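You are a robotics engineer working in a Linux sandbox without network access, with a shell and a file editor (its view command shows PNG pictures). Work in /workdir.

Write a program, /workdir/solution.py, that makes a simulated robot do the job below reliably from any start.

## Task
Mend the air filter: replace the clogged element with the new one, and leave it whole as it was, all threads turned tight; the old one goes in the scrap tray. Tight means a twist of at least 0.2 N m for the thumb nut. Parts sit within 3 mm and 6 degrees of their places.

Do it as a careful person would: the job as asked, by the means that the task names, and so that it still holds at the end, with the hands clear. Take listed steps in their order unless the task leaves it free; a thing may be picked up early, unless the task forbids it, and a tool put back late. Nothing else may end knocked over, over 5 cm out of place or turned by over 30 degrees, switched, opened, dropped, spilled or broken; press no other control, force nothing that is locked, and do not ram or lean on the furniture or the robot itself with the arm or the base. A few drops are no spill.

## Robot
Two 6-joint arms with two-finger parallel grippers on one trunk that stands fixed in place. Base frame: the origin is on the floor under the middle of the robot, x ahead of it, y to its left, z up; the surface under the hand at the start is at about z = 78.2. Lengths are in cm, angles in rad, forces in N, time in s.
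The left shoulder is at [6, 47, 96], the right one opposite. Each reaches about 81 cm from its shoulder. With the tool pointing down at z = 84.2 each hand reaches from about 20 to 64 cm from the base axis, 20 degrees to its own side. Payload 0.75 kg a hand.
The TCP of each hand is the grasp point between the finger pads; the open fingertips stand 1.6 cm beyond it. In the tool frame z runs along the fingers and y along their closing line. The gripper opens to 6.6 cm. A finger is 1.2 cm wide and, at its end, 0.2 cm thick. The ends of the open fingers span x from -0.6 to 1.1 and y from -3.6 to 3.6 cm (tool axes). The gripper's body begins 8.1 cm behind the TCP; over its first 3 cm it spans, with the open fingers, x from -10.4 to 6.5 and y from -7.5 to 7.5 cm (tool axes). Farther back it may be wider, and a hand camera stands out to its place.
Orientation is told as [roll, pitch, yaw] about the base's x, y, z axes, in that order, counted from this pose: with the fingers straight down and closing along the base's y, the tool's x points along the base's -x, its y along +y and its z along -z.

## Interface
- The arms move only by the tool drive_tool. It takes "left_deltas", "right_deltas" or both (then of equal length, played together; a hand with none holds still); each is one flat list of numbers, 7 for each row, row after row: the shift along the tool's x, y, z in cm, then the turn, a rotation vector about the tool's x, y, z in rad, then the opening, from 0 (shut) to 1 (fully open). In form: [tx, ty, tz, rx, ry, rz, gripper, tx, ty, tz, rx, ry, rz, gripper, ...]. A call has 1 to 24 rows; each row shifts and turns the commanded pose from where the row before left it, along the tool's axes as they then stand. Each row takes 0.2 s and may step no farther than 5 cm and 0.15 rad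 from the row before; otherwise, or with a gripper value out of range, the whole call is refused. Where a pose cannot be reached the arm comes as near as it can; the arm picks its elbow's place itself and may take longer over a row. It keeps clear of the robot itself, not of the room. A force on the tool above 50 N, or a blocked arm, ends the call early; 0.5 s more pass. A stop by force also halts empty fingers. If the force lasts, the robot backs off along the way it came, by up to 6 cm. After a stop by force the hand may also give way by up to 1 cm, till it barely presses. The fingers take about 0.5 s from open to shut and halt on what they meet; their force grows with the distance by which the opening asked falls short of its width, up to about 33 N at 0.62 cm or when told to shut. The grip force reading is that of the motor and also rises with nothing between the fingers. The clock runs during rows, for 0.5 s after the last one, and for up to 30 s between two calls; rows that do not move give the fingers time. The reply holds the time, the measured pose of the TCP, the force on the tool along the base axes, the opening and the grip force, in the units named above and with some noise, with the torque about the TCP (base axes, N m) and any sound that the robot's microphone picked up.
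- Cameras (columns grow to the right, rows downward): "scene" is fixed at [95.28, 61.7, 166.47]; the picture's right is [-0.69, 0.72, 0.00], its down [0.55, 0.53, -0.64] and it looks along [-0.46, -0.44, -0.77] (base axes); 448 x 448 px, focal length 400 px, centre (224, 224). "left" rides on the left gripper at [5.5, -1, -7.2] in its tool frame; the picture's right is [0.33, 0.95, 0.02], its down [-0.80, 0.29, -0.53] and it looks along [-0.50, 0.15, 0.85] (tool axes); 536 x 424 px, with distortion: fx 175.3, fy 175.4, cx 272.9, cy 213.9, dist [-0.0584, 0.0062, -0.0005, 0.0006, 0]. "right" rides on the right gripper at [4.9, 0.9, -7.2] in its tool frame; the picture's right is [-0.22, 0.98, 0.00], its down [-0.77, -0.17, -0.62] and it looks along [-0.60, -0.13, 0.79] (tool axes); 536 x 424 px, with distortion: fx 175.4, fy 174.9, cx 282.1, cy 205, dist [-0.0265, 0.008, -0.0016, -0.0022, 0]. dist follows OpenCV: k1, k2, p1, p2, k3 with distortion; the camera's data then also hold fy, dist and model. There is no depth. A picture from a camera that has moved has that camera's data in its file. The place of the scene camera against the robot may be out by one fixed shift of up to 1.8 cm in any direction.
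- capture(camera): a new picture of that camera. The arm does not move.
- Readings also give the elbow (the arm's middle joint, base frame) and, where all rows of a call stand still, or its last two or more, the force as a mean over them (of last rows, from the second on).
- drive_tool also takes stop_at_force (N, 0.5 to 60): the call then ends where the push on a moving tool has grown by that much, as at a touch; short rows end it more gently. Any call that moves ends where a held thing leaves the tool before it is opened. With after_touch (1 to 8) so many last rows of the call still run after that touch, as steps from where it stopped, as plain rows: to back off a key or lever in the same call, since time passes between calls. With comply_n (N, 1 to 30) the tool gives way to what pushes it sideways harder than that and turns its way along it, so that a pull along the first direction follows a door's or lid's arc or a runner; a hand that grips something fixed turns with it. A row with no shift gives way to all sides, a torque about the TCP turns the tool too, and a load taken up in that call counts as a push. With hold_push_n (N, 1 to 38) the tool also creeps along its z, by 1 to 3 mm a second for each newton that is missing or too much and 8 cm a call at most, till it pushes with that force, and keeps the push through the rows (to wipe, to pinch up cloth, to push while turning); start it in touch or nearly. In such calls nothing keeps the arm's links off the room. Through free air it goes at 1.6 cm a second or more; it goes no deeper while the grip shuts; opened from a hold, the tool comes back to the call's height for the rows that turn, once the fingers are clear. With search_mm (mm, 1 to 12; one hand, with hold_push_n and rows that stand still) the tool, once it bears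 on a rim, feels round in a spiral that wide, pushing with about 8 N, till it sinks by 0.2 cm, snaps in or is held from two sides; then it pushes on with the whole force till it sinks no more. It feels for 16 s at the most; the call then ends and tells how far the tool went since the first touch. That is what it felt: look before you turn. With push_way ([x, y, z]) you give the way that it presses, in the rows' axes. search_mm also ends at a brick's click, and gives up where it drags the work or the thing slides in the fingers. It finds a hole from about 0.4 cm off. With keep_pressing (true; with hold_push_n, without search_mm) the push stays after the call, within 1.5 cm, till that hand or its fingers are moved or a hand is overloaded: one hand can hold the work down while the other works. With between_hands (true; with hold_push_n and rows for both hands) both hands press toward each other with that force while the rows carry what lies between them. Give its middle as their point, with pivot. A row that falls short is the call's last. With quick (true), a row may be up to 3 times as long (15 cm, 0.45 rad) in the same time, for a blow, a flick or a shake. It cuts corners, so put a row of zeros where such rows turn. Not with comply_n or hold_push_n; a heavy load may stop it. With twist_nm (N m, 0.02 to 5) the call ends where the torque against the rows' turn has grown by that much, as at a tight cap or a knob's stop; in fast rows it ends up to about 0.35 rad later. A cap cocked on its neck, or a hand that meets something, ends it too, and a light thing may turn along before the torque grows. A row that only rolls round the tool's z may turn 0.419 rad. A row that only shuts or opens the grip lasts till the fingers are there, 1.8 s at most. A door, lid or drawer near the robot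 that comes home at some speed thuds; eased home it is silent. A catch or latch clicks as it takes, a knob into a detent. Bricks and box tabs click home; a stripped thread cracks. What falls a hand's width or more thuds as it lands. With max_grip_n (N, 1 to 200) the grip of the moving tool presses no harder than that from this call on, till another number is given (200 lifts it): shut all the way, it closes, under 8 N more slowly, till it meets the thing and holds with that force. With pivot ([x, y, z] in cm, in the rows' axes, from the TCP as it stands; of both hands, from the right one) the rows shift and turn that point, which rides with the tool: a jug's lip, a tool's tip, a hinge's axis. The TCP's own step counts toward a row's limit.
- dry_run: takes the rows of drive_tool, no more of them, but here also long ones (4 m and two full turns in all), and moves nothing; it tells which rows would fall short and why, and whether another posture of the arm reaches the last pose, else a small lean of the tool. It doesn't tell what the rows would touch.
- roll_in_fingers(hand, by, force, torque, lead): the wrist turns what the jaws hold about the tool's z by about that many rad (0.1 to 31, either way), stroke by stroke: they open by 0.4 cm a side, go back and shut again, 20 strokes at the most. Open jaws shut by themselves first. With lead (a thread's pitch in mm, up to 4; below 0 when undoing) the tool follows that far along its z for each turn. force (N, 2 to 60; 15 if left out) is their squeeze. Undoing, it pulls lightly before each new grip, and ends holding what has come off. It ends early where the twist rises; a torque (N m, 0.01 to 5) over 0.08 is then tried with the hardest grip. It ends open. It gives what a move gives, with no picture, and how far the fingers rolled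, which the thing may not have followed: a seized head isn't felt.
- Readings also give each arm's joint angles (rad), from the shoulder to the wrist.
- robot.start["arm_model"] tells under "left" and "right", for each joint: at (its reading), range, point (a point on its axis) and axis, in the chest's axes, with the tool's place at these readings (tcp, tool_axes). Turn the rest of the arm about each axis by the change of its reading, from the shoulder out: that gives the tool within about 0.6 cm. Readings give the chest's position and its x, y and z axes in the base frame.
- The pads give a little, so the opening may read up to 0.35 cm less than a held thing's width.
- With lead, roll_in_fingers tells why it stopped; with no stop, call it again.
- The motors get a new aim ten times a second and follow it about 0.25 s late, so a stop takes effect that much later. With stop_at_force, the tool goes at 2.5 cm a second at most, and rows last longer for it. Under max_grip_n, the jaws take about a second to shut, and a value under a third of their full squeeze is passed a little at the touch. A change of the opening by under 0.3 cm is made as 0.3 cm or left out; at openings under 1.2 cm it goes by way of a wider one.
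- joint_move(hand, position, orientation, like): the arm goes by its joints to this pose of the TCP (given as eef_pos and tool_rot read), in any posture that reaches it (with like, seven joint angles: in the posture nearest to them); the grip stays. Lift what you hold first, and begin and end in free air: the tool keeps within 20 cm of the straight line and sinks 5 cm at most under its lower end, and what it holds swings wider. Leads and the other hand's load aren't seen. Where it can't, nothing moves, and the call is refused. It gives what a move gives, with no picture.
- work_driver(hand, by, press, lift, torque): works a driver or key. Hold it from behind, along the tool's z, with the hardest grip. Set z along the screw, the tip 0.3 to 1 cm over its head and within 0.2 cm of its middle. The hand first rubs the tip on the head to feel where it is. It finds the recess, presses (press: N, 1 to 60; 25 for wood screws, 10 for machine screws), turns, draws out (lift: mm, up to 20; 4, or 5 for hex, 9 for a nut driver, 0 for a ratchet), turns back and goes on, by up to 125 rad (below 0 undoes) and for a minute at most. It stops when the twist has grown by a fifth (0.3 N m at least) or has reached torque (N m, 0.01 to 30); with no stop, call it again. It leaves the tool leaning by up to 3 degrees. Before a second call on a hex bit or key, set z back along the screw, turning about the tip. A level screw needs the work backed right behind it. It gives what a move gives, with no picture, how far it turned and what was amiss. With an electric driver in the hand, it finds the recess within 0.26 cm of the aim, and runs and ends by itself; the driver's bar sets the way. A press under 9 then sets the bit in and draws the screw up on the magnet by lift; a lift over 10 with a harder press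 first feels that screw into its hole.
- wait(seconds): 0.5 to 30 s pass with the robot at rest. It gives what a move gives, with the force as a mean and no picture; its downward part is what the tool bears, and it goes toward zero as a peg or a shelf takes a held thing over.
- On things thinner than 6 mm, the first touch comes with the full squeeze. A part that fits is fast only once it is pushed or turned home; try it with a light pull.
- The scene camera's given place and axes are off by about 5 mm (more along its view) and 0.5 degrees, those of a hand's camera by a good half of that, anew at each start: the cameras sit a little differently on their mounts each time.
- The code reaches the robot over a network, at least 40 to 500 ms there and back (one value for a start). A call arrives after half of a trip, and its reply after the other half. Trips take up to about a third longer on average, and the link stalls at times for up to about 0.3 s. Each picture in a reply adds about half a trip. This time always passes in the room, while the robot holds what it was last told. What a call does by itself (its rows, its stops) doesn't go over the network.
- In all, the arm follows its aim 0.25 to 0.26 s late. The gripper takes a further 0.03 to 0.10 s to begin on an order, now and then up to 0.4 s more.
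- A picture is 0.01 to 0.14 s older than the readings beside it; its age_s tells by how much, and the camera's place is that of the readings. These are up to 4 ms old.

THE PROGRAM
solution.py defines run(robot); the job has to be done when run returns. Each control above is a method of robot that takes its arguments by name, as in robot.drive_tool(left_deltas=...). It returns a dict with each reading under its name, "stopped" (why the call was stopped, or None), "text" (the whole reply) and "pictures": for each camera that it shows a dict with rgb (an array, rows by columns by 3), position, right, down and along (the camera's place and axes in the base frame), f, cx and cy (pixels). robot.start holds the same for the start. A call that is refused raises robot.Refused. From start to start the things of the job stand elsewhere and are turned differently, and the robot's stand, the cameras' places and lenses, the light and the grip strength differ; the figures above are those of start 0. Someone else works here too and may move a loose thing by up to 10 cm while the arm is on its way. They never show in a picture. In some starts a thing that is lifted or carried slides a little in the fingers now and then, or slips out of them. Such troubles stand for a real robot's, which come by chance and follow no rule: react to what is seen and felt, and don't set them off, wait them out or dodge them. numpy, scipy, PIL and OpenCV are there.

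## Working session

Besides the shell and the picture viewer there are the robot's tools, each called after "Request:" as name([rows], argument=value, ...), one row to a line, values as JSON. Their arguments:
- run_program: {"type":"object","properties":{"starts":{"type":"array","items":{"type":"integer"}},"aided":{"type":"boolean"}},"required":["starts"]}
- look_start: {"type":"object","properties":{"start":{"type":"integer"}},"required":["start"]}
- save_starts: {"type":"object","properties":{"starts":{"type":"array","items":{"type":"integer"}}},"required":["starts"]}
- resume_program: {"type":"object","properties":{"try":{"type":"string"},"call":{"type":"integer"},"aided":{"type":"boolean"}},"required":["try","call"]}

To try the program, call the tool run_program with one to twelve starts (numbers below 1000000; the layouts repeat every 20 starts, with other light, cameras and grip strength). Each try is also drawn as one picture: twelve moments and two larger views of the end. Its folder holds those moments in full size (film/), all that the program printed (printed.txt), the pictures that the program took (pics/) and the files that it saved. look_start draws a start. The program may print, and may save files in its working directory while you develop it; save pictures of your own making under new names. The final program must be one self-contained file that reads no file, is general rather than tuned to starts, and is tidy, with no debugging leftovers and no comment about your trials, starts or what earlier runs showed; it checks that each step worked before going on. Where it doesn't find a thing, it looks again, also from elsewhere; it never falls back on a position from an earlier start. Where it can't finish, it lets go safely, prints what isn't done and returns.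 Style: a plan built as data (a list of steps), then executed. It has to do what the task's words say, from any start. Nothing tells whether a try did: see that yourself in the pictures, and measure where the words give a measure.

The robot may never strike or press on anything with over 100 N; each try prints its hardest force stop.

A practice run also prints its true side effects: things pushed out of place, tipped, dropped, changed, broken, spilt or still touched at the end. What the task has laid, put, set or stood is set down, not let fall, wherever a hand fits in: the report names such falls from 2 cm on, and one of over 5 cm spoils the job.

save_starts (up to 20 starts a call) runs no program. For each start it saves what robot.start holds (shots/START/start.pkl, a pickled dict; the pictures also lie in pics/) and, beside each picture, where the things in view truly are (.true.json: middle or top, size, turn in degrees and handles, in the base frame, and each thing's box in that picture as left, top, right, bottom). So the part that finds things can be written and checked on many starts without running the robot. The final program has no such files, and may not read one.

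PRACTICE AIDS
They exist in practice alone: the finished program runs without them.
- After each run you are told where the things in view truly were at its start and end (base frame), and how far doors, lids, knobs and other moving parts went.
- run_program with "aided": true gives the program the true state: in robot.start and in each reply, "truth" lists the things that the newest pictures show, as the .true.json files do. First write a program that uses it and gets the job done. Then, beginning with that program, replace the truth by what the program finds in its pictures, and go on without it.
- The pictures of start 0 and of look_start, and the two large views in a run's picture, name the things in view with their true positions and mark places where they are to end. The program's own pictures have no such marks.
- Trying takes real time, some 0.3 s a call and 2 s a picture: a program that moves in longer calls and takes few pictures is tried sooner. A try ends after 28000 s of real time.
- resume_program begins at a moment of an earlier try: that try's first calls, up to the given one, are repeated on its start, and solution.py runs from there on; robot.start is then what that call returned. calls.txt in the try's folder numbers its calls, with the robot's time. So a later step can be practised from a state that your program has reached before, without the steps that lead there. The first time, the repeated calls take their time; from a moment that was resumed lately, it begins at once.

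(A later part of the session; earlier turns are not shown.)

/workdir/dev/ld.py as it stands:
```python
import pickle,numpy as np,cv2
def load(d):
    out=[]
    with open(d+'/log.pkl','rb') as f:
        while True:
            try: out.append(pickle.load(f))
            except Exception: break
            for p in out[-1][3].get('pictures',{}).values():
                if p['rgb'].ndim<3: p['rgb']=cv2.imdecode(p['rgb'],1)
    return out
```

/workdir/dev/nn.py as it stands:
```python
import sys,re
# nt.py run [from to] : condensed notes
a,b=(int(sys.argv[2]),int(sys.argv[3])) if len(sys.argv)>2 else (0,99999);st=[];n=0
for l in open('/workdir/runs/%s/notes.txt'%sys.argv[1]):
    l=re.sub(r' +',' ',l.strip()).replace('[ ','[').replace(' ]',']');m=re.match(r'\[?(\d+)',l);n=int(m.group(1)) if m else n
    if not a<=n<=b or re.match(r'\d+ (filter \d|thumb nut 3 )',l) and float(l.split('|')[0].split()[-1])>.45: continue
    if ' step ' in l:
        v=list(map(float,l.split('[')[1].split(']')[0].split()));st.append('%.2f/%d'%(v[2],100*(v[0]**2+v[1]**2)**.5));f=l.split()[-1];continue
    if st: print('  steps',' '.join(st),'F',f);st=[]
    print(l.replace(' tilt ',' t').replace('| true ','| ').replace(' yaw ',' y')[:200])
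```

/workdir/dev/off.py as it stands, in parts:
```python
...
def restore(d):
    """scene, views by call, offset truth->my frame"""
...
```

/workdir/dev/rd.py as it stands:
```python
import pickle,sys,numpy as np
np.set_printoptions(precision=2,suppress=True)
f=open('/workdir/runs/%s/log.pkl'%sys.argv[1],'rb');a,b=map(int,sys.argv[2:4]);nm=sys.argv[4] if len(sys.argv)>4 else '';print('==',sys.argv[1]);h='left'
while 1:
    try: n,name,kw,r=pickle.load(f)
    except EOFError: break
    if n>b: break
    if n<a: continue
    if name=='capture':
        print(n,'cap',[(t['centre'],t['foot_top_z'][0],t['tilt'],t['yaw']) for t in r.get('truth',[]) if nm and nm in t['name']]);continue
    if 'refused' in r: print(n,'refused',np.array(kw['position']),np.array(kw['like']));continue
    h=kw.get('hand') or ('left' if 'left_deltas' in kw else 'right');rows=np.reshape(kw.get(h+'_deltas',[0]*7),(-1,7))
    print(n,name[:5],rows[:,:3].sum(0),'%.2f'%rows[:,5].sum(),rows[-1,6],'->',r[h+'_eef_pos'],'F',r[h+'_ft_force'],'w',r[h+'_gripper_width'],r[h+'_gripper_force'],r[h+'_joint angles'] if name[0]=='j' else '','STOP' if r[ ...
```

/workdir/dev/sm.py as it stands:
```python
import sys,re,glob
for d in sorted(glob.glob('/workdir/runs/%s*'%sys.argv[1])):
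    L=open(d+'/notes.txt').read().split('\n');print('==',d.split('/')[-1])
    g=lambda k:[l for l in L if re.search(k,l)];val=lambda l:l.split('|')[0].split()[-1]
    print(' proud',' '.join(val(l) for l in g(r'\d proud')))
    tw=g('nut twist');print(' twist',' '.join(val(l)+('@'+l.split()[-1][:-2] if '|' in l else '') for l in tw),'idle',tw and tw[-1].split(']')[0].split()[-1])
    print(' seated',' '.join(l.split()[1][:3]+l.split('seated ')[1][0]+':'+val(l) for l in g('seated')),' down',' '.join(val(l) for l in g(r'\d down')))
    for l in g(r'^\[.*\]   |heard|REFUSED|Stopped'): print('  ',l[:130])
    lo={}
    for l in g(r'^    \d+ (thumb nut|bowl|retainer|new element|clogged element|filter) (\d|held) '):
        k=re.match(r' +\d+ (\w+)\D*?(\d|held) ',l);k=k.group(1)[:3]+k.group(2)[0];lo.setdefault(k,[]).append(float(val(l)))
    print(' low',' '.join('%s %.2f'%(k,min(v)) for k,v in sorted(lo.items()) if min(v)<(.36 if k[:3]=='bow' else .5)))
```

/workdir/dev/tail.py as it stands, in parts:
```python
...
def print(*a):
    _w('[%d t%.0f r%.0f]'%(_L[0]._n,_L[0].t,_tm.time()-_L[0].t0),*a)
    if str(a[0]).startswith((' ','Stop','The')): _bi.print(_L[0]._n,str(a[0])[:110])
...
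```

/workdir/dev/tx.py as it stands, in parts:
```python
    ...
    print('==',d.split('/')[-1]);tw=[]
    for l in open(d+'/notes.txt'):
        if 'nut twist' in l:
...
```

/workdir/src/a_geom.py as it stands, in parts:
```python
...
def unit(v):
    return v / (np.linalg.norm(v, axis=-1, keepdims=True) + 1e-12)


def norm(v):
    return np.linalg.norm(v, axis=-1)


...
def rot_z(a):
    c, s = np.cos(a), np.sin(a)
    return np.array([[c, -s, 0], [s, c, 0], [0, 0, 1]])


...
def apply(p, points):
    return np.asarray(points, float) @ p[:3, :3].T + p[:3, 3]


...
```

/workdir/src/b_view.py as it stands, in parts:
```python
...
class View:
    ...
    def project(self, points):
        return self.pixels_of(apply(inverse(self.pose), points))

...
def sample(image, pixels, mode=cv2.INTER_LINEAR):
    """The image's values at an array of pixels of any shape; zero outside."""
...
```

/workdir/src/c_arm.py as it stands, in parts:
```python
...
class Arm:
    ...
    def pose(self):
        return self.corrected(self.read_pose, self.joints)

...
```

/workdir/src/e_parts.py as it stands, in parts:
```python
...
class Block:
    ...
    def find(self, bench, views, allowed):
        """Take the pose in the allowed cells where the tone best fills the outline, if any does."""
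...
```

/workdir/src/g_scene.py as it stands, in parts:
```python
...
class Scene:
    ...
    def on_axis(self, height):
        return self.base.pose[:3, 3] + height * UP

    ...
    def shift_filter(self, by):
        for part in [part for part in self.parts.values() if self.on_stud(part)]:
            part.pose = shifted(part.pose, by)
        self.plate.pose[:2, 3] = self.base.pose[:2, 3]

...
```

Request:
run_program(starts=[58,77,71,62,63,64,65,66], aided=true)

```text
start 58: the program ran to its end; ended at 851 s after 675 calls; force stops 0; side effects: none; picture: runs/028_start58/film.png
truly, at the start (base frame, cm): air filter base middle [42.1, 4.2, 84.7], turned -53.0 degrees; new element middle [45.7, 17.9, 82.1], turned -149.0 degrees; element retainer middle [42.1, 4.2, 88.2], turned -53.0 degrees; filter bowl middle [42.1, 4.2, 86.0], turned -53.0 degrees; thumb nut middle [42.1, 4.2, 90.1], turned -53.0 degrees; clogged element middle [42.1, 4.2, 84.9], turned -53.0 degrees; scrap top [37.5, -25.2, 79.2], turned -116.0 degrees; scrap tray middle [37.5, -25.2, 80.3], turned -116.0 degrees; spares board middle [45.5, 19.8, 79.2], turned -89.0 degrees; airbrush needle stop middle [59.6, -32.6, 79.3], turned to 0.0 degrees (shut 0.0, open 360.0); air hose middle [64.6, 6.9, 79.6]
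truly, at the end (base frame, cm): air filter base middle [42.1, 4.3, 84.7], turned -53.0 degrees; new element middle [42.1, 4.2, 84.9], turned 150.0 degrees; element retainer middle [42.0, 4.2, 88.2], turned 30.0 degrees; filter bowl middle [42.1, 4.3, 86.0], turned -75.0 degrees; thumb nut middle [42.1, 4.3, 90.1], turned 38.0 degrees; clogged element middle [37.5, -25.0, 81.6], turned 78.0 degrees; scrap top [37.5, -25.2, 79.2], turned -116.0 degrees; air filter leaflet middle [39.3, 52.4, 92.9], turned -83.0 degrees; scrap tray middle [37.5, -25.2, 80.3], turned -116.0 degrees; spares board middle [45.5, 19.8, 79.2], turned -89.0 degrees
truly, parts that move: airbrush needle stop turns from 0 (shut) to 360 (open) degrees: 0 at the start, 0 to 0 on the way, 0 at the end; airbrush air button slides from 0 (shut) to 2 (open) mm: -0 at the start, -0 to -0 on the way, -0 at the end
313   the right arm stopped: stopped (right hand): the held thing left the tool; the commanded pose is now the mea
315   the clogged element slipped out of the fingers
675 The filter is mended.

start 77: the program ran to its end; ended at 1264 s after 702 calls; force stops 0; side effects: none; picture: runs/028_start77/film.png
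truly, at the start (base frame, cm): air filter base middle [44.6, -3.4, 84.8], turned -48.0 degrees; new element middle [41.0, 20.3, 81.1], turned -13.0 degrees; element retainer middle [44.6, -3.4, 88.5], turned -48.0 degrees; filter bowl middle [44.6, -3.4, 86.2], turned -48.0 degrees; thumb nut middle [44.6, -3.4, 90.7], turned -68.0 degrees; clogged element middle [44.6, -3.4, 85.1], turned -48.0 degrees; scrap top [35.5, -28.3, 78.9], turned -93.0 degrees; scrap tray middle [35.5, -28.3, 80.0], turned -93.0 degrees; spares board middle [47.7, 13.4, 79.0], turned -101.0 degrees; air filter leaflet middle [42.9, 46.7, 91.1], turned -91.0 degrees
truly, at the end (base frame, cm): air filter base middle [42.8, -5.3, 84.8], turned -42.0 degrees; new element middle [42.9, -5.2, 85.1], turned 179.0 degrees; element retainer middle [42.8, -5.2, 88.5], turned -179.0 degrees; filter bowl middle [42.9, -5.2, 86.2], turned -101.0 degrees; thumb nut middle [42.8, -5.3, 90.6], turned -14.0 degrees; clogged element middle [35.6, -28.6, 81.5], turned 76.0 degrees; scrap top [35.5, -28.3, 78.9], turned -93.0 degrees; air filter leaflet middle [42.9, 46.7, 91.1], turned -91.0 degrees; scrap tray middle [35.5, -28.3, 80.0], turned -93.0 degrees; spares board middle [47.7, 13.4, 79.0], turned -101.0 degrees
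truly, parts that move: airbrush needle stop turns from 0 (shut) to 360 (open) degrees: 0 at the start, 0 to 0 on the way, 0 at the end; airbrush air button slides from 0 (shut) to 2 (open) mm: -0 at the start, -0 to -0 on the way, -0 at the end; airbrush paint lever turns from 0 (shut) to 22 (open) degrees: -0 at the start, -0 to -0 on the way, -0 at the end
457   the right arm stopped: stopped (right hand): the held thing left the tool; the commanded pose is now the mea
459   the bowl slipped out of the fingers
702 The filter is mended.

start 71: the program ran to its end; ended at 940 s after 614 calls; force stops 0; side effects: none; picture: runs/028_start71/film.png
truly, at the start (base frame, cm): air filter base middle [42.1, -6.1, 83.3], turned -72.0 degrees; new element middle [42.0, 16.0, 80.7], turned -139.0 degrees; element retainer middle [42.1, -6.1, 86.9], turned -72.0 degrees; filter bowl middle [42.1, -6.1, 84.6], turned -72.0 degrees; thumb nut middle [42.1, -6.1, 88.8], turned -72.0 degrees; clogged element middle [42.1, -6.1, 83.6], turned -72.0 degrees; scrap top [39.9, -26.3, 77.7], turned -80.0 degrees; spares board middle [39.6, 11.6, 77.7], turned -104.0 degrees; scrap tray middle [39.9, -26.3, 78.7], turned -80.0 degrees; used cotton swab middle [64.3, 14.0, 77.5], turned -81.0 degrees; air filter leaflet middle [38.9, 48.6, 91.0], turned -89.0 degrees; airbrush needle stop middle [64.5, -35.3, 77.8], turned to 0.0 degrees (shut 0.0, open 360.0); air hose middle [67.5, 3.6, 78.2]
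truly, at the end (base frame, cm): air filter base middle [41.8, -6.5, 83.3], turned -71.0 degrees; new element middle [41.9, -6.5, 83.6], turned 161.0 degrees; element retainer middle [41.8, -6.5, 86.9], turned -138.0 degrees; filter bowl middle [41.9, -6.5, 84.6], turned -25.0 degrees; thumb nut middle [41.8, -6.5, 88.8], turned -85.0 degrees; clogged element middle [39.8, -26.4, 80.1], turned 16.0 degrees; scrap top [39.9, -26.3, 77.7], turned -79.0 degrees; air filter leaflet middle [38.9, 48.6, 91.0], turned -89.0 degrees; scrap tray middle [39.9, -26.3, 78.7], turned -79.0 degrees; spares board middle [39.6, 11.6, 77.7], turned -104.0 degrees
truly, parts that move: airbrush needle stop turns from 0 (shut) to 360 (open) degrees: 0 at the start, 0 to 0 on the way, 0 at the end; airbrush air button slides from 0 (shut) to 2 (open) mm: -0 at the start, -0 to -0 on the way, -0 at the end; airbrush paint lever turns from 0 (shut) to 22 (open) degrees: -0 at the start, -0 to -0 on the way, -0 at the end
614 The filter is mended.

start 62: the program ran to its end; ended at 986 s after 665 calls; force stops 0; side effects: none; picture: runs/028_start62/film.png
truly, at the start (base frame, cm): air filter base middle [42.3, 2.9, 83.7], turned -104.0 degrees; new element middle [41.7, 21.7, 81.0], turned -153.0 degrees; element retainer middle [42.3, 2.9, 87.3], turned -104.0 degrees; filter bowl middle [42.3, 2.9, 85.0], turned -104.0 degrees; thumb nut middle [42.3, 2.9, 89.4], turned -104.0 degrees; clogged element middle [42.3, 2.9, 84.0], turned -104.0 degrees; scrap top [44.9, -18.4, 77.9], turned -98.0 degrees; spares board middle [40.1, 19.7, 78.0], turned -89.0 degrees; scrap tray middle [44.9, -18.4, 79.0], turned -98.0 degrees; used cotton swab middle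 [62.8, 17.1, 77.7], turned -84.0 degrees; air filter leaflet middle [41.4, 50.5, 91.0], turned -81.0 degrees; airbrush needle stop middle [60.7, -32.1, 78.1], turned to 0.0 degrees (shut 0.0, open 360.0); air hose middle [66.9, 7.0, 78.4]
truly, at the end (base frame, cm): air filter base middle [42.2, 3.0, 83.7], turned -105.0 degrees; new element middle [42.2, 2.9, 84.0], turned 7.0 degrees; element retainer middle [42.2, 3.0, 87.3], turned 171.0 degrees; filter bowl middle [42.2, 2.9, 85.0], turned -154.0 degrees; thumb nut middle [42.2, 3.0, 89.4], turned 157.0 degrees; clogged element middle [45.0, -18.4, 80.4], turned -137.0 degrees; scrap top [44.9, -18.4, 77.9], turned -98.0 degrees; air filter leaflet middle [41.4, 50.5, 91.0], turned -81.0 degrees; spares board middle [40.1, 19.7, 78.0], turned -89.0 degrees; scrap tray middle [44.9, -18.4, 79.0], turned -98.0 degrees
truly, parts that move: airbrush needle stop turns from 0 (shut) to 360 (open) degrees: 0 at the start, 0 to 0 on the way, 0 at the end; airbrush paint lever turns from 0 (shut) to 22 (open) degrees: -0 at the start, -0 to -0 on the way, -0 at the end; airbrush air button slides from 0 (shut) to 2 (open) mm: -0 at the start, -0 to -0 on the way, -0 at the end; paint mixer shaft turns from 0 (shut) to 360 (open) degrees: -0 at the start, -0 to -0 on the way, -0 at the end
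665 The filter is mended.

start 63: the program ran to its end; ended at 839 s after 608 calls; force stops 0; side effects: none; picture: runs/028_start63/film.png
truly, at the start (base frame, cm): air filter base middle [37.9, 10.4, 84.7], turned -27.0 degrees; new element middle [39.0, 32.8, 82.0], turned 95.0 degrees; element retainer middle [37.9, 10.4, 88.2], turned -27.0 degrees; filter bowl middle [37.9, 10.4, 86.0], turned -27.0 degrees; thumb nut middle [37.9, 10.4, 90.2], turned -27.0 degrees; clogged element middle [37.9, 10.4, 84.9], turned -27.0 degrees; scrap top [41.9, -10.1, 79.1], turned -99.0 degrees; scrap tray middle [41.9, -10.1, 80.2], turned -99.0 degrees; spares board middle [35.5, 31.7, 79.1], turned -75.0 degrees; airbrush needle stop middle [65.3, -18.0, 79.2], turned to 0.0 degrees (shut 0.0, open 360.0); airbrush middle [65.3, -24.5, 79.5], turned -78.0 degrees
truly, at the end (base frame, cm): air filter base middle [37.7, 10.6, 84.7], turned -28.0 degrees; new element middle [37.8, 10.6, 84.9], turned 158.0 degrees; element retainer middle [37.8, 10.6, 88.2], turned -147.0 degrees; filter bowl middle [37.8, 10.6, 86.0], turned -27.0 degrees; thumb nut middle [37.7, 10.6, 90.2], turned -15.0 degrees; clogged element middle [42.1, -9.4, 81.5], turned 0.0 degrees; scrap top [41.9, -10.1, 79.1], turned -99.0 degrees; spares board middle [35.5, 31.7, 79.1], turned -75.0 degrees; air filter leaflet middle [42.1, 65.3, 91.8], turned -78.0 degrees; scrap tray middle [41.9, -10.1, 80.2], turned -99.0 degrees
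truly, parts that move: airbrush needle stop turns from 0 (shut) to 360 (open) degrees: 0 at the start, 0 to 0 on the way, 0 at the end; airbrush air button slides from 0 (shut) to 2 (open) mm: -0 at the start, -0 to -0 on the way, -0 at the end; paint mixer shaft turns from 0 (shut) to 360 (open) degrees: 0 at the start, 0 to 0 on the way, 0 at the end
608 The filter is mended.

start 64: the program ran to its end; ended at 1178 s after 677 calls; force stops 0; side effects: none; picture: runs/028_start64/film.png
truly, at the start (base frame, cm): air filter base middle [43.6, 1.6, 84.3], turned -127.0 degrees; new element middle [37.8, 23.5, 81.5], turned -38.0 degrees; element retainer middle [43.6, 1.6, 87.8], turned -127.0 degrees; filter bowl middle [43.6, 1.6, 85.6], turned -127.0 degrees; thumb nut middle [43.6, 1.6, 89.8], turned -127.0 degrees; clogged element middle [43.6, 1.6, 84.5], turned -127.0 degrees; scrap top [52.0, -17.4, 78.6], turned -101.0 degrees; scrap tray middle [52.0, -17.4, 79.7], turned -101.0 degrees; spares board middle [42.5, 24.0, 78.6], turned -43.0 degrees; airbrush needle stop middle [66.7, -27.9, 78.8], turned to 0.0 degrees (shut 0.0, open 360.0)
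truly, at the end (base frame, cm): air filter base middle [41.8, 3.7, 84.3], turned -127.0 degrees; new element middle [41.8, 3.6, 84.5], turned 73.0 degrees; element retainer middle [41.8, 3.7, 87.8], turned -143.0 degrees; filter bowl middle [41.9, 3.7, 85.6], turned -130.0 degrees; thumb nut middle [41.8, 3.7, 89.8], turned 149.0 degrees; clogged element middle [52.0, -17.4, 81.1], turned -95.0 degrees; scrap top [52.1, -17.3, 78.6], turned -100.0 degrees; air filter leaflet middle [42.8, 56.3, 92.1], turned -81.0 degrees; spares board middle [42.5, 24.0, 78.6], turned -43.0 degrees
truly, parts that move: airbrush needle stop turns from 0 (shut) to 360 (open) degrees: 0 at the start, 0 to 0 on the way, 0 at the end; airbrush air button slides from 0 (shut) to 2 (open) mm: -0 at the start, -0 to -0 on the way, -0 at the end
677 The filter is mended.

start 65: the program ran to its end; ended at 943 s after 618 calls; force stops 0; side effects: none; picture: runs/028_start65/film.png
truly, at the start (base frame, cm): air filter base middle [34.3, 11.6, 84.6], turned -112.0 degrees; new element middle [42.0, 24.1, 81.9], turned 45.0 degrees; element retainer middle [34.3, 11.6, 88.1], turned -112.0 degrees; filter bowl middle [34.3, 11.6, 85.9], turned -112.0 degrees; thumb nut middle [34.3, 11.6, 90.2], turned -86.0 degrees; clogged element middle [34.3, 11.6, 84.8], turned -112.0 degrees; scrap top [41.4, -13.0, 79.0], turned -83.0 degrees; scrap tray middle [41.4, -13.0, 80.2], turned -83.0 degrees; spares board middle [39.6, 26.9, 79.1], turned -98.0 degrees; air filter leaflet middle [42.5, 57.6, 92.2], turned -102.0 degrees
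truly, at the end (base frame, cm): air filter base middle [34.3, 11.7, 84.6], turned -112.0 degrees; new element middle [34.3, 11.6, 84.8], turned -177.0 degrees; element retainer middle [34.3, 11.6, 88.1], turned 101.0 degrees; filter bowl middle [34.2, 11.7, 85.9], turned -132.0 degrees; thumb nut middle [34.3, 11.7, 90.1], turned 112.0 degrees; clogged element middle [41.5, -12.7, 81.5], turned -79.0 degrees; scrap top [41.4, -13.0, 79.0], turned -83.0 degrees; air filter leaflet middle [42.5, 57.6, 92.2], turned -102.0 degrees; spares board middle [39.6, 26.9, 79.1], turned -98.0 degrees; scrap tray middle [41.4, -13.0, 80.2], turned -83.0 degrees; airbrush middle [55.0, -33.8, 79.5], turned -87.0 degrees; airbrush needle stop middle [56.0, -27.4, 79.2], turned to 0.0 degrees (shut 0.0, open 360.0)
truly, parts that move: airbrush needle stop turns from 0 (shut) to 360 (open) degrees: 0 at the start, 0 to 0 on the way, 0 at the end; airbrush air button slides from 0 (shut) to 2 (open) mm: -0 at the start, -0 to -0 on the way, -0 at the end
618 The filter is mended.

start 66: the program ran to its end; ended at 832 s after 660 calls; force stops 0; side effects: none; picture: runs/028_start66/film.png
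truly, at the start (base frame, cm): air filter base middle [46.4, 6.6, 84.5], turned -63.0 degrees; new element middle [48.4, 24.0, 81.8], turned -82.0 degrees; element retainer middle [46.4, 6.6, 88.1], turned -63.0 degrees; filter bowl middle [46.4, 6.6, 85.8], turned -63.0 degrees; thumb nut middle [46.4, 6.6, 90.2], turned -63.0 degrees; clogged element middle [46.4, 6.6, 84.8], turned -63.0 degrees; scrap top [49.2, -16.4, 78.7], turned -77.0 degrees; scrap tray middle [49.2, -16.4, 79.7], turned -77.0 degrees; spares board middle [48.4, 22.9, 78.8], turned -86.0 degrees
truly, at the end (base frame, cm): air filter base middle [46.0, 7.1, 84.5], turned -68.0 degrees; new element middle [46.0, 7.0, 84.8], turned -151.0 degrees; element retainer middle [46.0, 7.0, 88.1], turned -39.0 degrees; filter bowl middle [46.0, 7.2, 85.8], turned -35.0 degrees; thumb nut middle [46.0, 7.1, 90.2], turned 140.0 degrees; clogged element middle [49.8, -17.1, 81.2], turned -41.0 degrees; scrap top [49.2, -16.4, 78.7], turned -77.0 degrees; air filter leaflet middle [41.3, 58.1, 92.4], turned -79.0 degrees; spares board middle [48.4, 23.0, 78.8], turned -86.0 degrees; scrap tray middle [49.2, -16.4, 79.7], turned -77.0 degrees
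truly, parts that move: airbrush needle stop turns from 0 (shut) to 360 (open) degrees: 0 at the start, 0 to 0 on the way, 0 at the end; airbrush air button slides from 0 (shut) to 2 (open) mm: -0 at the start, -0 to -0 on the way, -0 at the end
126   the fingers missed the thumb nut
660 The filter is mended.
```

```bash
cd /workdir && python dev/sm.py 028 | cut -c1-200 | grep -v 'REFUSED\|^ low $'; python dev/nn.py 028_start66 100 150 | cut -c1-130; python dev/rd.py 028_start66 118 128 nut | cut -c1-150
```

```text
== 028_start58
 proud 0.07 0.19 0.25 0.41 0.51 0.58 0.71 0.69 0.71 0.60 0.48 0.38 0.28 0.19 0.15 0.04 -0.01 -0.04
 twist 0.17@47 0.25@45 0.31@43 0.38@42 0.43@41 0.46@39 0.48@38 idle 0.1
 seated new0:-0.02 ret0:-0.05 bow0:0.04 thu0:0.03  down -0.00 -0.03 -0.10 0.11
     [313 joint_move] heard: thud | stopped (right hand): the held thing left the tool; the commanded pose is now the measured one
   [313 t393 r513]   the right arm stopped: stopped (right hand): the held thing left the tool; the commanded pose is now the measure
   [315 t395 r514]   the clogged element slipped out of the fingers
== 028_start62
 proud 0.09 0.17 0.25 0.38 0.48 0.61 0.72 0.77 0.80 0.78 0.68 0.53 0.52 0.39 0.26 0.17 0.07 -0.01 -0.03
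 twist 0.27@160 0.27@158 0.34@158 0.31@158 0.27@158 0.23@158 0.18@157 0.07@157 0.17@157 0.25@157 idle 0.1
 seated new0:-0.02 ret0:-0.07 bow0:0.43 bow1:0.05 thu0:-0.06  down -0.01 0.08 -0.09 -0.07
 low bow1 0.32 bowh 0.31 ret1 0.40
== 028_start63
 proud -0.04 0.06 0.17 0.28 0.35 0.47 0.53 0.53 0.40 0.34 0.26 0.20 0.05 -0.06 -0.13 -0.12
 twist -0.04@-10 0.28@-10 0.42@-11 0.49@-13 0.50@-14 idle 0.1
 seated new0:-0.17 ret0:-0.20 bow0:-0.09 thu0:-0.16  down -0.26 -0.30 -0.23 -0.06
 low bow1 0.35 bowh 0.35 clo1 0.37 fil1 0.49 ret1 0.45
== 028_start64
 proud 0.06 0.18 0.28 0.38 0.45 0.57 0.63 0.74 0.73 0.71 0.62 0.55 0.43 0.34 0.23 0.13 -0.00 -0.04 -0.04
 twist 0.25@157 0.27@157 0.22@156 0.18@156 0.13@156 0.10@156 0.25@155 0.26@152 0.31@150 0.26@149 idle 0.1
 seated new0:-0.12 ret0:1.90 ret1:-0.01 bow0:0.40 bow1:0.02 thu0:0.04  down -0.05 0.07 0.06 -0.06
 low ret1 0.49
== 028_start65
 proud 0.18 0.29 0.35 0.49 0.55 0.66 0.69 0.68 0.56 0.47 0.36 0.29 0.21 0.08 -0.01 -0.06
 twist 0.21@128 0.13@128 0.11@127 0.12@127 0.08@127 0.08@127 0.23@127 0.25@126 0.28@126 0.30@124 0.19@122 0.22@119 0.27@117 0.26@115 0.25@113 idle 0.09
 seated new0:-0.07 ret0:-0.06 bow0:0.02 thu0:-0.04  down -0.08 0.06 -0.16 0.01
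== 028_start66
 proud -0.02 0.09 0.19 0.32 0.38 0.54 0.62 0.58 0.48 0.40 0.25 0.15 0.03 -0.07 -0.12 -0.11
 twist 0.22@149 0.28@149 0.31@148 0.37@147 0.39@145 0.25@143 0.35@141 idle 0.09
 seated new0:-0.13 ret0:-0.12 bow0:0.01 thu0:-0.01  down -0.12 -0.03 -0.04 -0.21
   [126 t166 r231]   the fingers missed the thumb nut
 low bow1 0.34 ret1 0.38
== 028_start71
 proud 0.08 0.11 0.23 0.33 0.43 0.50 0.51 0.51 0.43 0.34 0.24 0.19 0.03 -0.03 -0.10 -0.07
 twist 0.42@-80 0.47@-83 0.57@-84 idle 0.09
 seated new0:-0.05 ret0:1.96 ret1:0.02 bow0:-0.05 thu0:-0.10  down -0.09 -0.05 -0.06 -0.11
 low ret1 0.49
== 028_start77
 proud 0.06 0.27 0.31 0.41 0.52 0.57 0.61 0.63 0.53 0.40 0.27 0.16 0.09 -0.02 -0.14 -0.11
 twist 0.19@-4 0.26@-6 0.31@-7 0.41@-8 0.47@-10 0.39@-11 0.46@-14 idle 0.1
 seated new0:-0.10 ret0:-0.32 bow0:-0.11 thu0:-0.05  down -0.03 -0.01 -0.12 -0.04
     [457 joint_move] heard: thud | stopped (right hand): the held thing left the tool; the commanded pose is now the measured one
   [457 t798 r834]   the right arm stopped: stopped (right hand): the held thing left the tool; the commanded pose is now the measure
   [459 t801 r836]   the bowl slipped out of the fingers
 low bow1 0.13 bow2 -0.02 bowh 0.31 ret1 0.45 ret2 0.48
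107 thumb nut 2 [46.23 6.38 89.68] t0 0.76 | [46.4, 6.6] z0 89.7 t0 y179.0
107 proud [46.23 6.38 89.68] t0 0.09
121 thumb nut 2 [46.24 6.37 89.78] t0 0.76 | [46.4, 6.6] z0 89.8 t0 y122.0
121 proud [46.24 6.37 89.78] t0 0.19
[126 t166 r231] the fingers missed the thumb nut
140 thumb nut 2 [46.25 6.39 89.83] t0 0.75 | [46.4, 6.6] z0 89.8 t0 y122.0
143 thumb nut 1 [46.3 6.36 89.83] t0 0.77 | [46.4, 6.6] z0 89.8 t0 y122.0
== 028_start66
118 drive [0. 0. 0.] 0.00 0.768 -> [46.27, 6.21, 92.24] F [3.8, -3.5, 2.1] w 5.07 0.1  
119 cap [([46.4, 6.6, 90.5], 89.8, 0, 122.0)]
120 drive [0. 0. 0.] 5.31 0.768 -> [46.14, 6.42, 91.75] F [-5.8, 5.6, -2.5] w 5.07 0.0  
121 cap [([46.4, 6.6, 90.5], 89.8, 0, 122.0)]
122 drive [ 0.23  0.13 -0.91] -0.01 0.768 -> [46.23, 6.36, 92.09] F [-2.4, 2.4, -3.5] w 5.07 0.0  
123 drive [0.1  0.12 0.  ] -0.00 0.768 -> [46.46, 6.1, 93.05] F [-5.3, 4.7, -1.5] w 5.07 0.1  
124 drive [-0.26 -0.1   0.01] -0.00 0.768 -> [46.26, 6.17, 93.03] F [-2.8, 2.6, -0.3] w 5.07 0.1  
125 drive [ 0.  -0.1  0. ] 0.00 0.768 -> [46.28, 6.21, 93.03] F [-1.0, 1.5, -0.6] w 5.07 0.1  
126 drive [0. 0. 0.] 0.00 0.0 -> [46.26, 6.34, 93.3] F [-10.3, 9.4, -2.3] w 0.0 25.5  
127 drive [-0.01 -0.11 -0.58] 0.00 0.0 -> [46.31, 6.29, 92.96] F [3.4, -3.6, 0.9] w 0.0 26.1  
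128 drive [ 0.06  0.07 -1.51] -0.00 0.0 -> [46.22, 6.37, 95.49] F [-9.6, 9.1, -3.4] w 0.0 25.5  
```

```bash
cd /workdir && cat > dev/tyaw.py <<'E'
import sys;sys.path.insert(0,'dev')
from off import *
import off as O,re
O.note=lambda *a:0
def yaw_fit(sc,views,yaw0,s):
    ys=yaw0+np.arange(-.9,.9,.02);sco=[]
    for y in ys:
        tot=0;n=10
        for v in views:
            for hx,hy,k in((6.3,4.8,0),(4.8,6.3,1),(6.3,4.8,2),(4.8,6.3,3)):
                at=pose(sc.on_axis(1.2*sc.scale),rot_z(y+k*np.pi/2));p=v.project(apply(at,np.linspace([hx*s,-hy*s,0],[hx*s,hy*s,0],30)))
                yy,x=unit(np.gradient(p,axis=0)).T*[[-1],[1]];c=sample(v.contrast,p);tot+=(c*np.c_[x*x-yy*yy,2*x*yy]).sum();n+=30
        sco.append(tot/n)
    return ys[np.argmax(sco)],max(sco)
for run in sys.argv[1:]:
    sc,V,off=restore('runs/'+run);ang=lambda p:np.degrees(np.arctan2(p[1,0],p[0,0]));w=lambda a:(a+90)%180-90
    y0=ang(sc.plate.pose);t0=V[min(V)].truth['air filter base']['yaw'];sc.shift_filter(sc.final['base'][:3,3]-sc.base.pose[:3,3])
    ns=[int(l.split()[0]) for l in open('runs/'+run+'/notes.txt') if ' thumb nut 3 ' in l][-3:];o=[]
    for n in ns:
        vs=[v for c,v in V.items() if n-5<c<=n];t=vs[-1].truth['air filter base']['yaw'];p=copy.copy(sc.plate)
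        ok=p.find(sc.bench,vs,norm((sc.spots-sc.on_axis(0))[...,:2])<.4)
        e=max((yaw_fit(sc,vs,np.radians(y0),s*sc.scale)[::-1]+(s,) for s in(1,1.02,1.04,1.06)))
        o.append('turn %.0f: tone err %.0f (%.2f) edge err %.0f (%.2f s%.2f)'%(t-t0,w(ang(p.pose)-t),p.score,w(np.degrees(e[1])-t),e[0],e[2]))
    print(run,'survey err %.0f'%w(y0-t0),' | '.join(o))
E
timeout 570 python dev/tyaw.py 024_start53 024_start55 024_start47 024_start48 026_start57 026_start56 028_start63 028_start65
```

```text
024_start53 survey err 0 turn -43: tone err -0 (0.47) edge err -0 (0.43 s1.02)
024_start55 survey err -1 turn -34: tone err -2 (0.47) edge err -3 (0.39 s1.04)
024_start47 survey err -1 turn -23: tone err -2 (0.41) edge err -3 (0.31 s1.02)
024_start48 survey err -0 turn -22: tone err 1 (0.47) edge err -0 (0.39 s1.04)
026_start57 survey err 2 turn 1: tone err -2 (0.41) edge err -1 (0.44 s1.02)
026_start56 survey err -1 turn 0: tone err -1 (0.42) edge err -1 (0.43 s1.02)
028_start63 survey err 1 turn -1: tone err -0 (0.44) edge err 1 (0.39 s1.02)
028_start65 survey err 0 
```

```bash
cd /workdir && ls && wc -l src/*.py && cat dev/mk.sh && cat src/j_job.py
```

```text
__pycache__
dev
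pics
runs
shots
solution.py
src
src_old
start0
  120 src/a_geom.py
   91 src/b_view.py
  249 src/c_arm.py
  205 src/d_bench.py
  229 src/e_parts.py
   30 src/f_things.py
  223 src/g_scene.py
  158 src/h_plan.py
  225 src/i_hand.py
  336 src/j_job.py
 1866 total
#!/bin/sh
cd /workdir; cat src/*.py dev/tail.py "$@" > solution.py; python -m py_compile solution.py && wc -l solution.py


# ---------------------------------------------------------------- the job

ATTEMPTS = 14
STROKES = 16
STROKE = 2.65                               # the wrist rolls this far to either side
LEAST_THREAD = 0.46                         # the nut rises at least this far till it is free
NEARLY_HOME = 0.33
FOLLOW = 4                                  # N; the push on a nut that runs freely
TIGHT = 0.2                                 # N m


def hold_down(level):
    """The push on the nut, in N, that keeps the filter from turning along."""
    return min(18 + 7 * level, 46)


class Job(Handler):
    """The steps of the plan.  Each one is repeated until the pictures show that it worked."""

    def insist(self, part, attempt, done):
        """Try until done, looking for the part anew after each try and each mishap."""
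        troubled = False
        for _ in range(ATTEMPTS):
            try:
                self.recover() if troubled else attempt()
                self.find(part)
                troubled = False
                if done():
                    return
            except (Failure, self.robot.Refused) as trouble:
                print(f'  {trouble}')
                troubled = True
        raise DeadEnd(f'too many tries with the {part.name}')

    def back_off(self):
        """Stop pressing, and go straight up as far as the arm allows."""
        arm = self.arm
        if arm:
            arm.relax()
            if not self.held and arm.opening > 0.5:
                arm.set_grip(min(FULL_OPENING, arm.opening + 2.5))
            lowest = self.held.rims(arm.pose @ self.grip)[:, 2].min() if self.held else arm.pose[2, 3] - TIP
            rises = np.arange(1, self.scene.bench.height + TRAVEL_HEIGHT - lowest)
            arm.move_by(max([0] + [z for z in rises if np.isfinite(arm.strain(shifted(arm.aim, z * UP)))]) * UP, speed=4)
            self.check(None)

    def recover(self):
        self.back_off()
        self.find(self.scene.base)
        if self.held:
            self.deliver('bench')

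    # steps
    def survey(self):
        """Calibrate the arms and find everything."""
        for last in (False, True):
            try:
                views = self.tour()
                for arm in self.arms:
                    mounts = np.array([inverse(view.tool) @ view.told for view in views if view.arm is arm])
                    arm.told_mount = pose(mounts[:, :3, 3].mean(0), Rotation.from_matrix(mounts[:, :3, :3]).mean().as_matrix())
                bench = Bench()
                bench.survey(views, self.arms)
                self.scene = Scene(bench, views)
                break
            except Failure as trouble:
                if last:
                    raise DeadEnd(trouble)
        self.planner = Planner(self.scene)
        spare = self.scene.parts['new element']
        spare.pose = next(iter(self.scene.candidates(spare, views)), None)
        self.find(spare)

    def move(self, name, goal):
        """Carry a part to 'bench', 'scrap tray' or 'filter'."""
        part = self.scene.parts[name]

        def attempt():
            self.pick(part, goal)
            self.deliver(goal)

        self.insist(part, attempt, lambda: self.arrived(part, goal))

    def arrived(self, part, goal):
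        scene = self.scene
        if goal == 'bench':
            return not scene.on_stud(part) and scene.base.distance(part.middle) > part.radius + 2 and part.tilt < 0.15
        if goal == 'scrap tray':
            self.find_tray()
            local = apply(inverse(scene.tray.pose), part.middle)
            return (abs(local) < np.r_[scene.tray.boxes[0, [1, 3]] - 1, part.height / 2 + 1]).all()
        off = part.middle - scene.on_axis(part.rest + part.height / 2)
        return norm(off[:2]) < 0.26 and off[2] < 0.22 and part.tilt < (0.2 if part is scene.nut else 0.09)

    def deliveries(self, arm, part, grip, goal, spots):
        """Cost, tool pose and whether it is over the stud, for the goal or else a place on the way."""
        scene, planner = self.scene, self.planner
        if goal != 'bench':
            threaded = goal == 'filter'
            spot = scene.on_axis(part.rest) if threaded else apply(scene.tray.pose, 0.4 * UP)
            cost, tool = planner.placement(arm, part, grip, spot, threaded, (0,) if threaded else (0, 0.25, np.pi / 2))
            if np.isfinite(cost):
                return cost, tool, threaded
        tilts = (0, 0.2, 0.4, 0.8, 1.15, np.pi / 2, 2.2) if part.squat else (0, 0.2, 0.4, np.pi / 2)
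        best = (np.inf, None, False)
        for extra, spot in spots:
            cost, tool = planner.placement(arm, part, grip, spot, False, tilts)
            best = min(best, (cost + extra + 8 * (goal != 'bench'), tool, False), key=first)
        return best

    def spots_for(self, arm, part, goal):
        end = self.scene.tray if goal == 'scrap tray' else self.scene.base
        nearest = min(self.arms, key=lambda each: norm(each.shoulder - end.pose[:3, 3]))
        return list(self.planner.free_spots(part, {arm, nearest}))

    def pick(self, part, goal):
        best = (np.inf, None, None)
        for arm in sorted(self.arms, key=lambda each: norm(each.shoulder - part.middle)):
            spots = self.spots_for(arm, part, goal)
            for cost, tool, grip in sorted(self.planner.grasps(arm, part), key=first):
                cost += 0.3 * (arm is not self.arm)
                if cost < best[0]:
                    best = min(best, (cost + self.deliveries(arm, part, grip, goal, spots)[0], arm, tool), key=first)
        _, arm, tool = best
        if arm is None:
            raise Failure(f'no hand gets at the {part.name}')
        note('pick ' + arm.name, tool @ pose(axes=FINGERS_DOWN), best[0])  #DEV
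        self.use(arm)
        self.take(part, tool)

    def deliver(self, goal):
        if goal == 'scrap tray':
            tray = copy.copy(self.scene.tray)
            tray.find(self.scene.bench, self.look(tray.pose[:3, 3], 20), self.scene.open)
            note('tray', tray.pose, tray.score)  #DEV
            if norm((tray.pose - self.scene.tray.pose)[:3, 3]) > 2.2:
                self.scene.tray.pose = tray.pose
        part = self.held
        cost, tool, threaded = self.deliveries(self.arm, part, self.grip, goal, self.spots_for(self.arm, part, goal))
        if not np.isfinite(cost):
            raise DeadEnd(f'there is no room for the {part.name}')
        note('put', tool @ pose(axes=FINGERS_DOWN), cost)  #DEV
        self.thread_on(tool) if threaded else self.set_down(tool)

    def find_tray(self):
        scene = self.scene
        if not (scene.tray.find(scene.bench, self.look(scene.tray.pose[:3, 3], 19, (-2.1, 0, 2.1)), scene.open)
                or scene.tray.find(scene.bench, self.tour(), scene.open)):
            raise DeadEnd('the scrap tray is nowhere to be seen')
        note('tray', self.scene.tray.pose, self.scene.tray.score)  #DEV

    # the thumb nut
    def tool_on_axis(self, arm, height, spin=0.0, lean=0.0, shift=np.zeros(3)):
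        """The pose that pinches the filter at this height."""
        pinch = self.scene.on_axis(height) + shift
        axes = hand_axes(arm.heading_to(pinch), lean, spin)
        return pose(pinch - axes @ PINCH, axes)

    def nut_tool(self, arm, spin=0.0, shift=np.zeros(3)):
        """The pose that turns the nut, high enough for the fingertips not to rub on the bowl."""
        nut = self.scene.nut
        return self.tool_on_axis(arm, nut.seat + self.scene.proud(nut) + nut.hold[1] + 0.2, spin, shift=shift)

    def within_reach(self):
        """Take up the arm that can turn the nut, sliding the filter a little nearer to it if need be."""
        scene, planner, bowl = self.scene, self.planner, self.scene.parts['bowl']
        whole = [scene.plate] + [part for part in scene.parts.values() if scene.on_stud(part)]
        others = [thing for thing in scene.things() if thing not in whole]
        sole = apply(scene.plate.pose, box_of_shifts((6.4, 4.8, 0), 1.6))
        options = []
        for arm, shift in itertools.product(self.arms, box_of_shifts((12, 12, 0), 0.75)):
            cost = 0.2 * norm(shift) + 0.25 * shift.any() + 3 * max(0, norm(shift) - 3.9)
            if np.isfinite(arm.strain(self.nut_tool(arm, shift=shift + 2.5 * UP))):
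                room = min(np.min([thing.distance(sole + shift) for thing in others]), 1.5)
                cost += arm.strain(self.nut_tool(arm, shift=shift)) + 4 * (1.5 - room) * shift.any()
                options.append((cost, arm, shift))
        if not options:
            raise DeadEnd('the filter is out of reach')
        _, arm, shift = min(options, key=first)
        self.use(arm)
        if shift.any():
            tools = [self.tool_on_axis(arm, height, lean=lean) for height in (6, 7, 8) for lean in np.arange(0.3, 1.2, 0.1)]
            tool = min(tools, key=lambda tool: planner.cost(arm, tool, 6, ignore=[bowl]) + 0.3 * tool[2, 3])
            note('shift', pose(shift) @ pose(axes=tool[:3, :3] @ FINGERS_DOWN), planner.cost(arm, tool, 6, ignore=[bowl]))  #DEV
            self.approach(bowl, tool, 6)
            self.shut_on(bowl, CARRYING_GRIP)
            self.check(arm.move_by(shift, speed=2.5, press=3) or arm.relax())
            self.check(arm.set_grip(FULL_OPENING) or arm.move_by(7 * UP, speed=6))
            scene.shift_filter(shift)
            self.find(scene.nut)

    def stroke(self, way, press, twist):
        """Grip the nut, press the filter down by it, twist, and look how high it then stands."""
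        arm, nut = self.arm, self.scene.nut
        tool = self.nut_tool(arm, -way * STROKE)
        self.check(arm.descend(tool[2, 3]))
        arm.steer(PINCH, apply(tool, PINCH), 0.07)
        self.shut_on(nut, 200)
        self.check(arm.move_by(np.zeros(3), press=press))
        twist()
        if arm.opening < nut.hold[0]:
            raise Failure('the fingers slid off the thumb nut')
        self.check(arm.move_by(np.zeros(3)) or arm.set_grip(self.planner.opening_for(nut)))
        views = [arm.photo()]
        if abs(arm.joints[5] + way * STROKE) < 1:
            self.check(arm.roll_to(0))
            views.append(arm.photo())
        self.check(arm.roll_to(-way * STROKE))
        if not self.scene.refit(nut, views + [arm.photo()]):
            raise Failure('the thumb nut is not where it was')

    def unscrew(self):
        """Turn the nut till it has risen through its thread and rises no more."""
        scene = self.scene
        self.find(scene.nut)
        heights = [scene.proud(scene.nut)]

        def free():
            return len(heights) > 3 and heights[-1] > LEAST_THREAD and heights[-1] - heights[-3] < 0.07

        def undo():
            arm = self.arm
            if arm.press > FOLLOW:
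                self.check(arm.roll_to(STROKE - 0.8) or arm.move_by(np.zeros(3), press=FOLLOW))
            self.check(arm.roll_to(-STROKE))

        def attempt():
            self.within_reach()
            self.approach(scene.nut, self.nut_tool(self.arm, STROKE), 2.5)
            for _ in range(STROKES):
                loose = heights[-1] > min(heights[0] + 0.14, NEARLY_HOME)
                self.stroke(-1, FOLLOW if loose else hold_down(len(heights)), undo)
                heights.append(scene.proud(scene.nut))
                note('proud', scene.nut.pose, heights[-1])  #DEV
                if free():
                    break
            self.check(self.arm.move_by(2 * UP))

        self.insist(scene.nut, attempt, free)
        scene.nut.rest = scene.nut.seat + max(heights[-3:])

    def tighten(self):
        """Run the nut down its thread, and twist it home."""
        scene, idle, twists = self.scene, [0.1], [0.0]

        def seats_by(spin, rate=0.55):
            return self.arm.roll_to(spin, rate, twist_nm=0.75 * TIGHT) or self.arm.twist > np.median(idle) + 0.09

        def run_down():
            self.check(self.arm.roll_to(STROKE))
            idle.append(abs(self.arm.twist))

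        def twist_home():
            """Seat the nut; if it resists a fresh grip at once, turn on in short steps.

            The twist that counts is the one beyond the wrist's friction that came three times.
            """
            arm, felt = self.arm, [0.0] * 6
            if seats_by(0.6 - STROKE, 0.2):
                self.check(arm.move_by(np.zeros(3), press=hold_down(1 + len(twists))))
                for spin in arm.joints_for(arm.aim)[5] + np.arange(0.04, 0.7, 0.04):
                    self.check(arm.roll_to(spin))
                    felt = sorted(felt + [arm.twist - np.median(idle)])
                    note('thumb nut', pose([arm.reading[arm.name + '_ft_force'][2], apply(arm.pose, TIP * UP)[2] - scene.on_axis(scene.nut.seat)[2], np.median(idle)]), arm.twist - np.median(idle), 'twist')  #DEV
                    if felt[-3] > 2 * TIGHT or felt[-6] > 1.2 * TIGHT:
                        break
                twists.append(felt[-3])
            elif not seats_by(0):
                seats_by(STROKE)

        def tight():
            return twists[-1] > 1.1 * TIGHT and scene.proud(scene.nut) < NEARLY_HOME

        def attempt():
            self.within_reach()
            self.approach(scene.nut, self.nut_tool(self.arm, -STROKE), 2)
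            for _ in range(STROKES):
                if scene.proud(scene.nut) > NEARLY_HOME:
                    self.stroke(1, FOLLOW + 3, run_down)
                else:
                    self.stroke(1, hold_down(0), twist_home)
                note('proud', scene.nut.pose, scene.proud(scene.nut))  #DEV
                if tight():
                    break
            self.check(self.arm.move_by(2.5 * UP))

        self.insist(scene.nut, attempt, tight)

    def withdraw(self):
        self.use(None)

    def let_go(self):
        """Put down what is held, on the spot if there is no better place, and take the hand away."""
        def on_the_spot():
            part = self.held
            drop = part.rims(part.pose)[:, 2].min() - self.scene.support(part.middle)
            self.arm.move_by(-drop * UP, speed=2.5, stop_at_force=12)
            self.release(3)

        for step in (self.back_off, lambda: self.held and self.deliver('bench'), lambda: self.held and on_the_spot(),
                     self.back_off, self.withdraw):
            try:
                step()
            except (Failure, DeadEnd, self.robot.Refused) as trouble:
                print(f'  {trouble}')


PLAN = [
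    ('find the filter, the new element and the tray', Job.survey),
    ('unscrew the thumb nut', Job.unscrew),
    ('lay the thumb nut aside', Job.move, 'thumb nut', 'bench'),
    ('lay the bowl aside', Job.move, 'bowl', 'bench'),
    ('lay the retainer aside', Job.move, 'retainer', 'bench'),
    ('put the clogged element in the scrap tray', Job.move, 'clogged element', 'scrap tray'),
    ('fit the new element', Job.move, 'new element', 'filter'),
    ('fit the retainer', Job.move, 'retainer', 'filter'),
    ('fit the bowl', Job.move, 'bowl', 'filter'),
    ('put the thumb nut on', Job.move, 'thumb nut', 'filter'),
    ('tighten the thumb nut', Job.tighten),
    ('take the hands clear', Job.withdraw),
]


def run(robot):
    job = Job(robot)
    for index, (what, step, *details) in enumerate(PLAN):
        print(what)
        try:
            step(job, *details)
        except (Failure, DeadEnd, robot.Refused) as trouble:
            job.let_go()
            print(f'Stopped: {trouble}. Not done: ' + '; '.join(entry[0] for entry in PLAN[index:]))
            return
    print('The filter is mended.')
```

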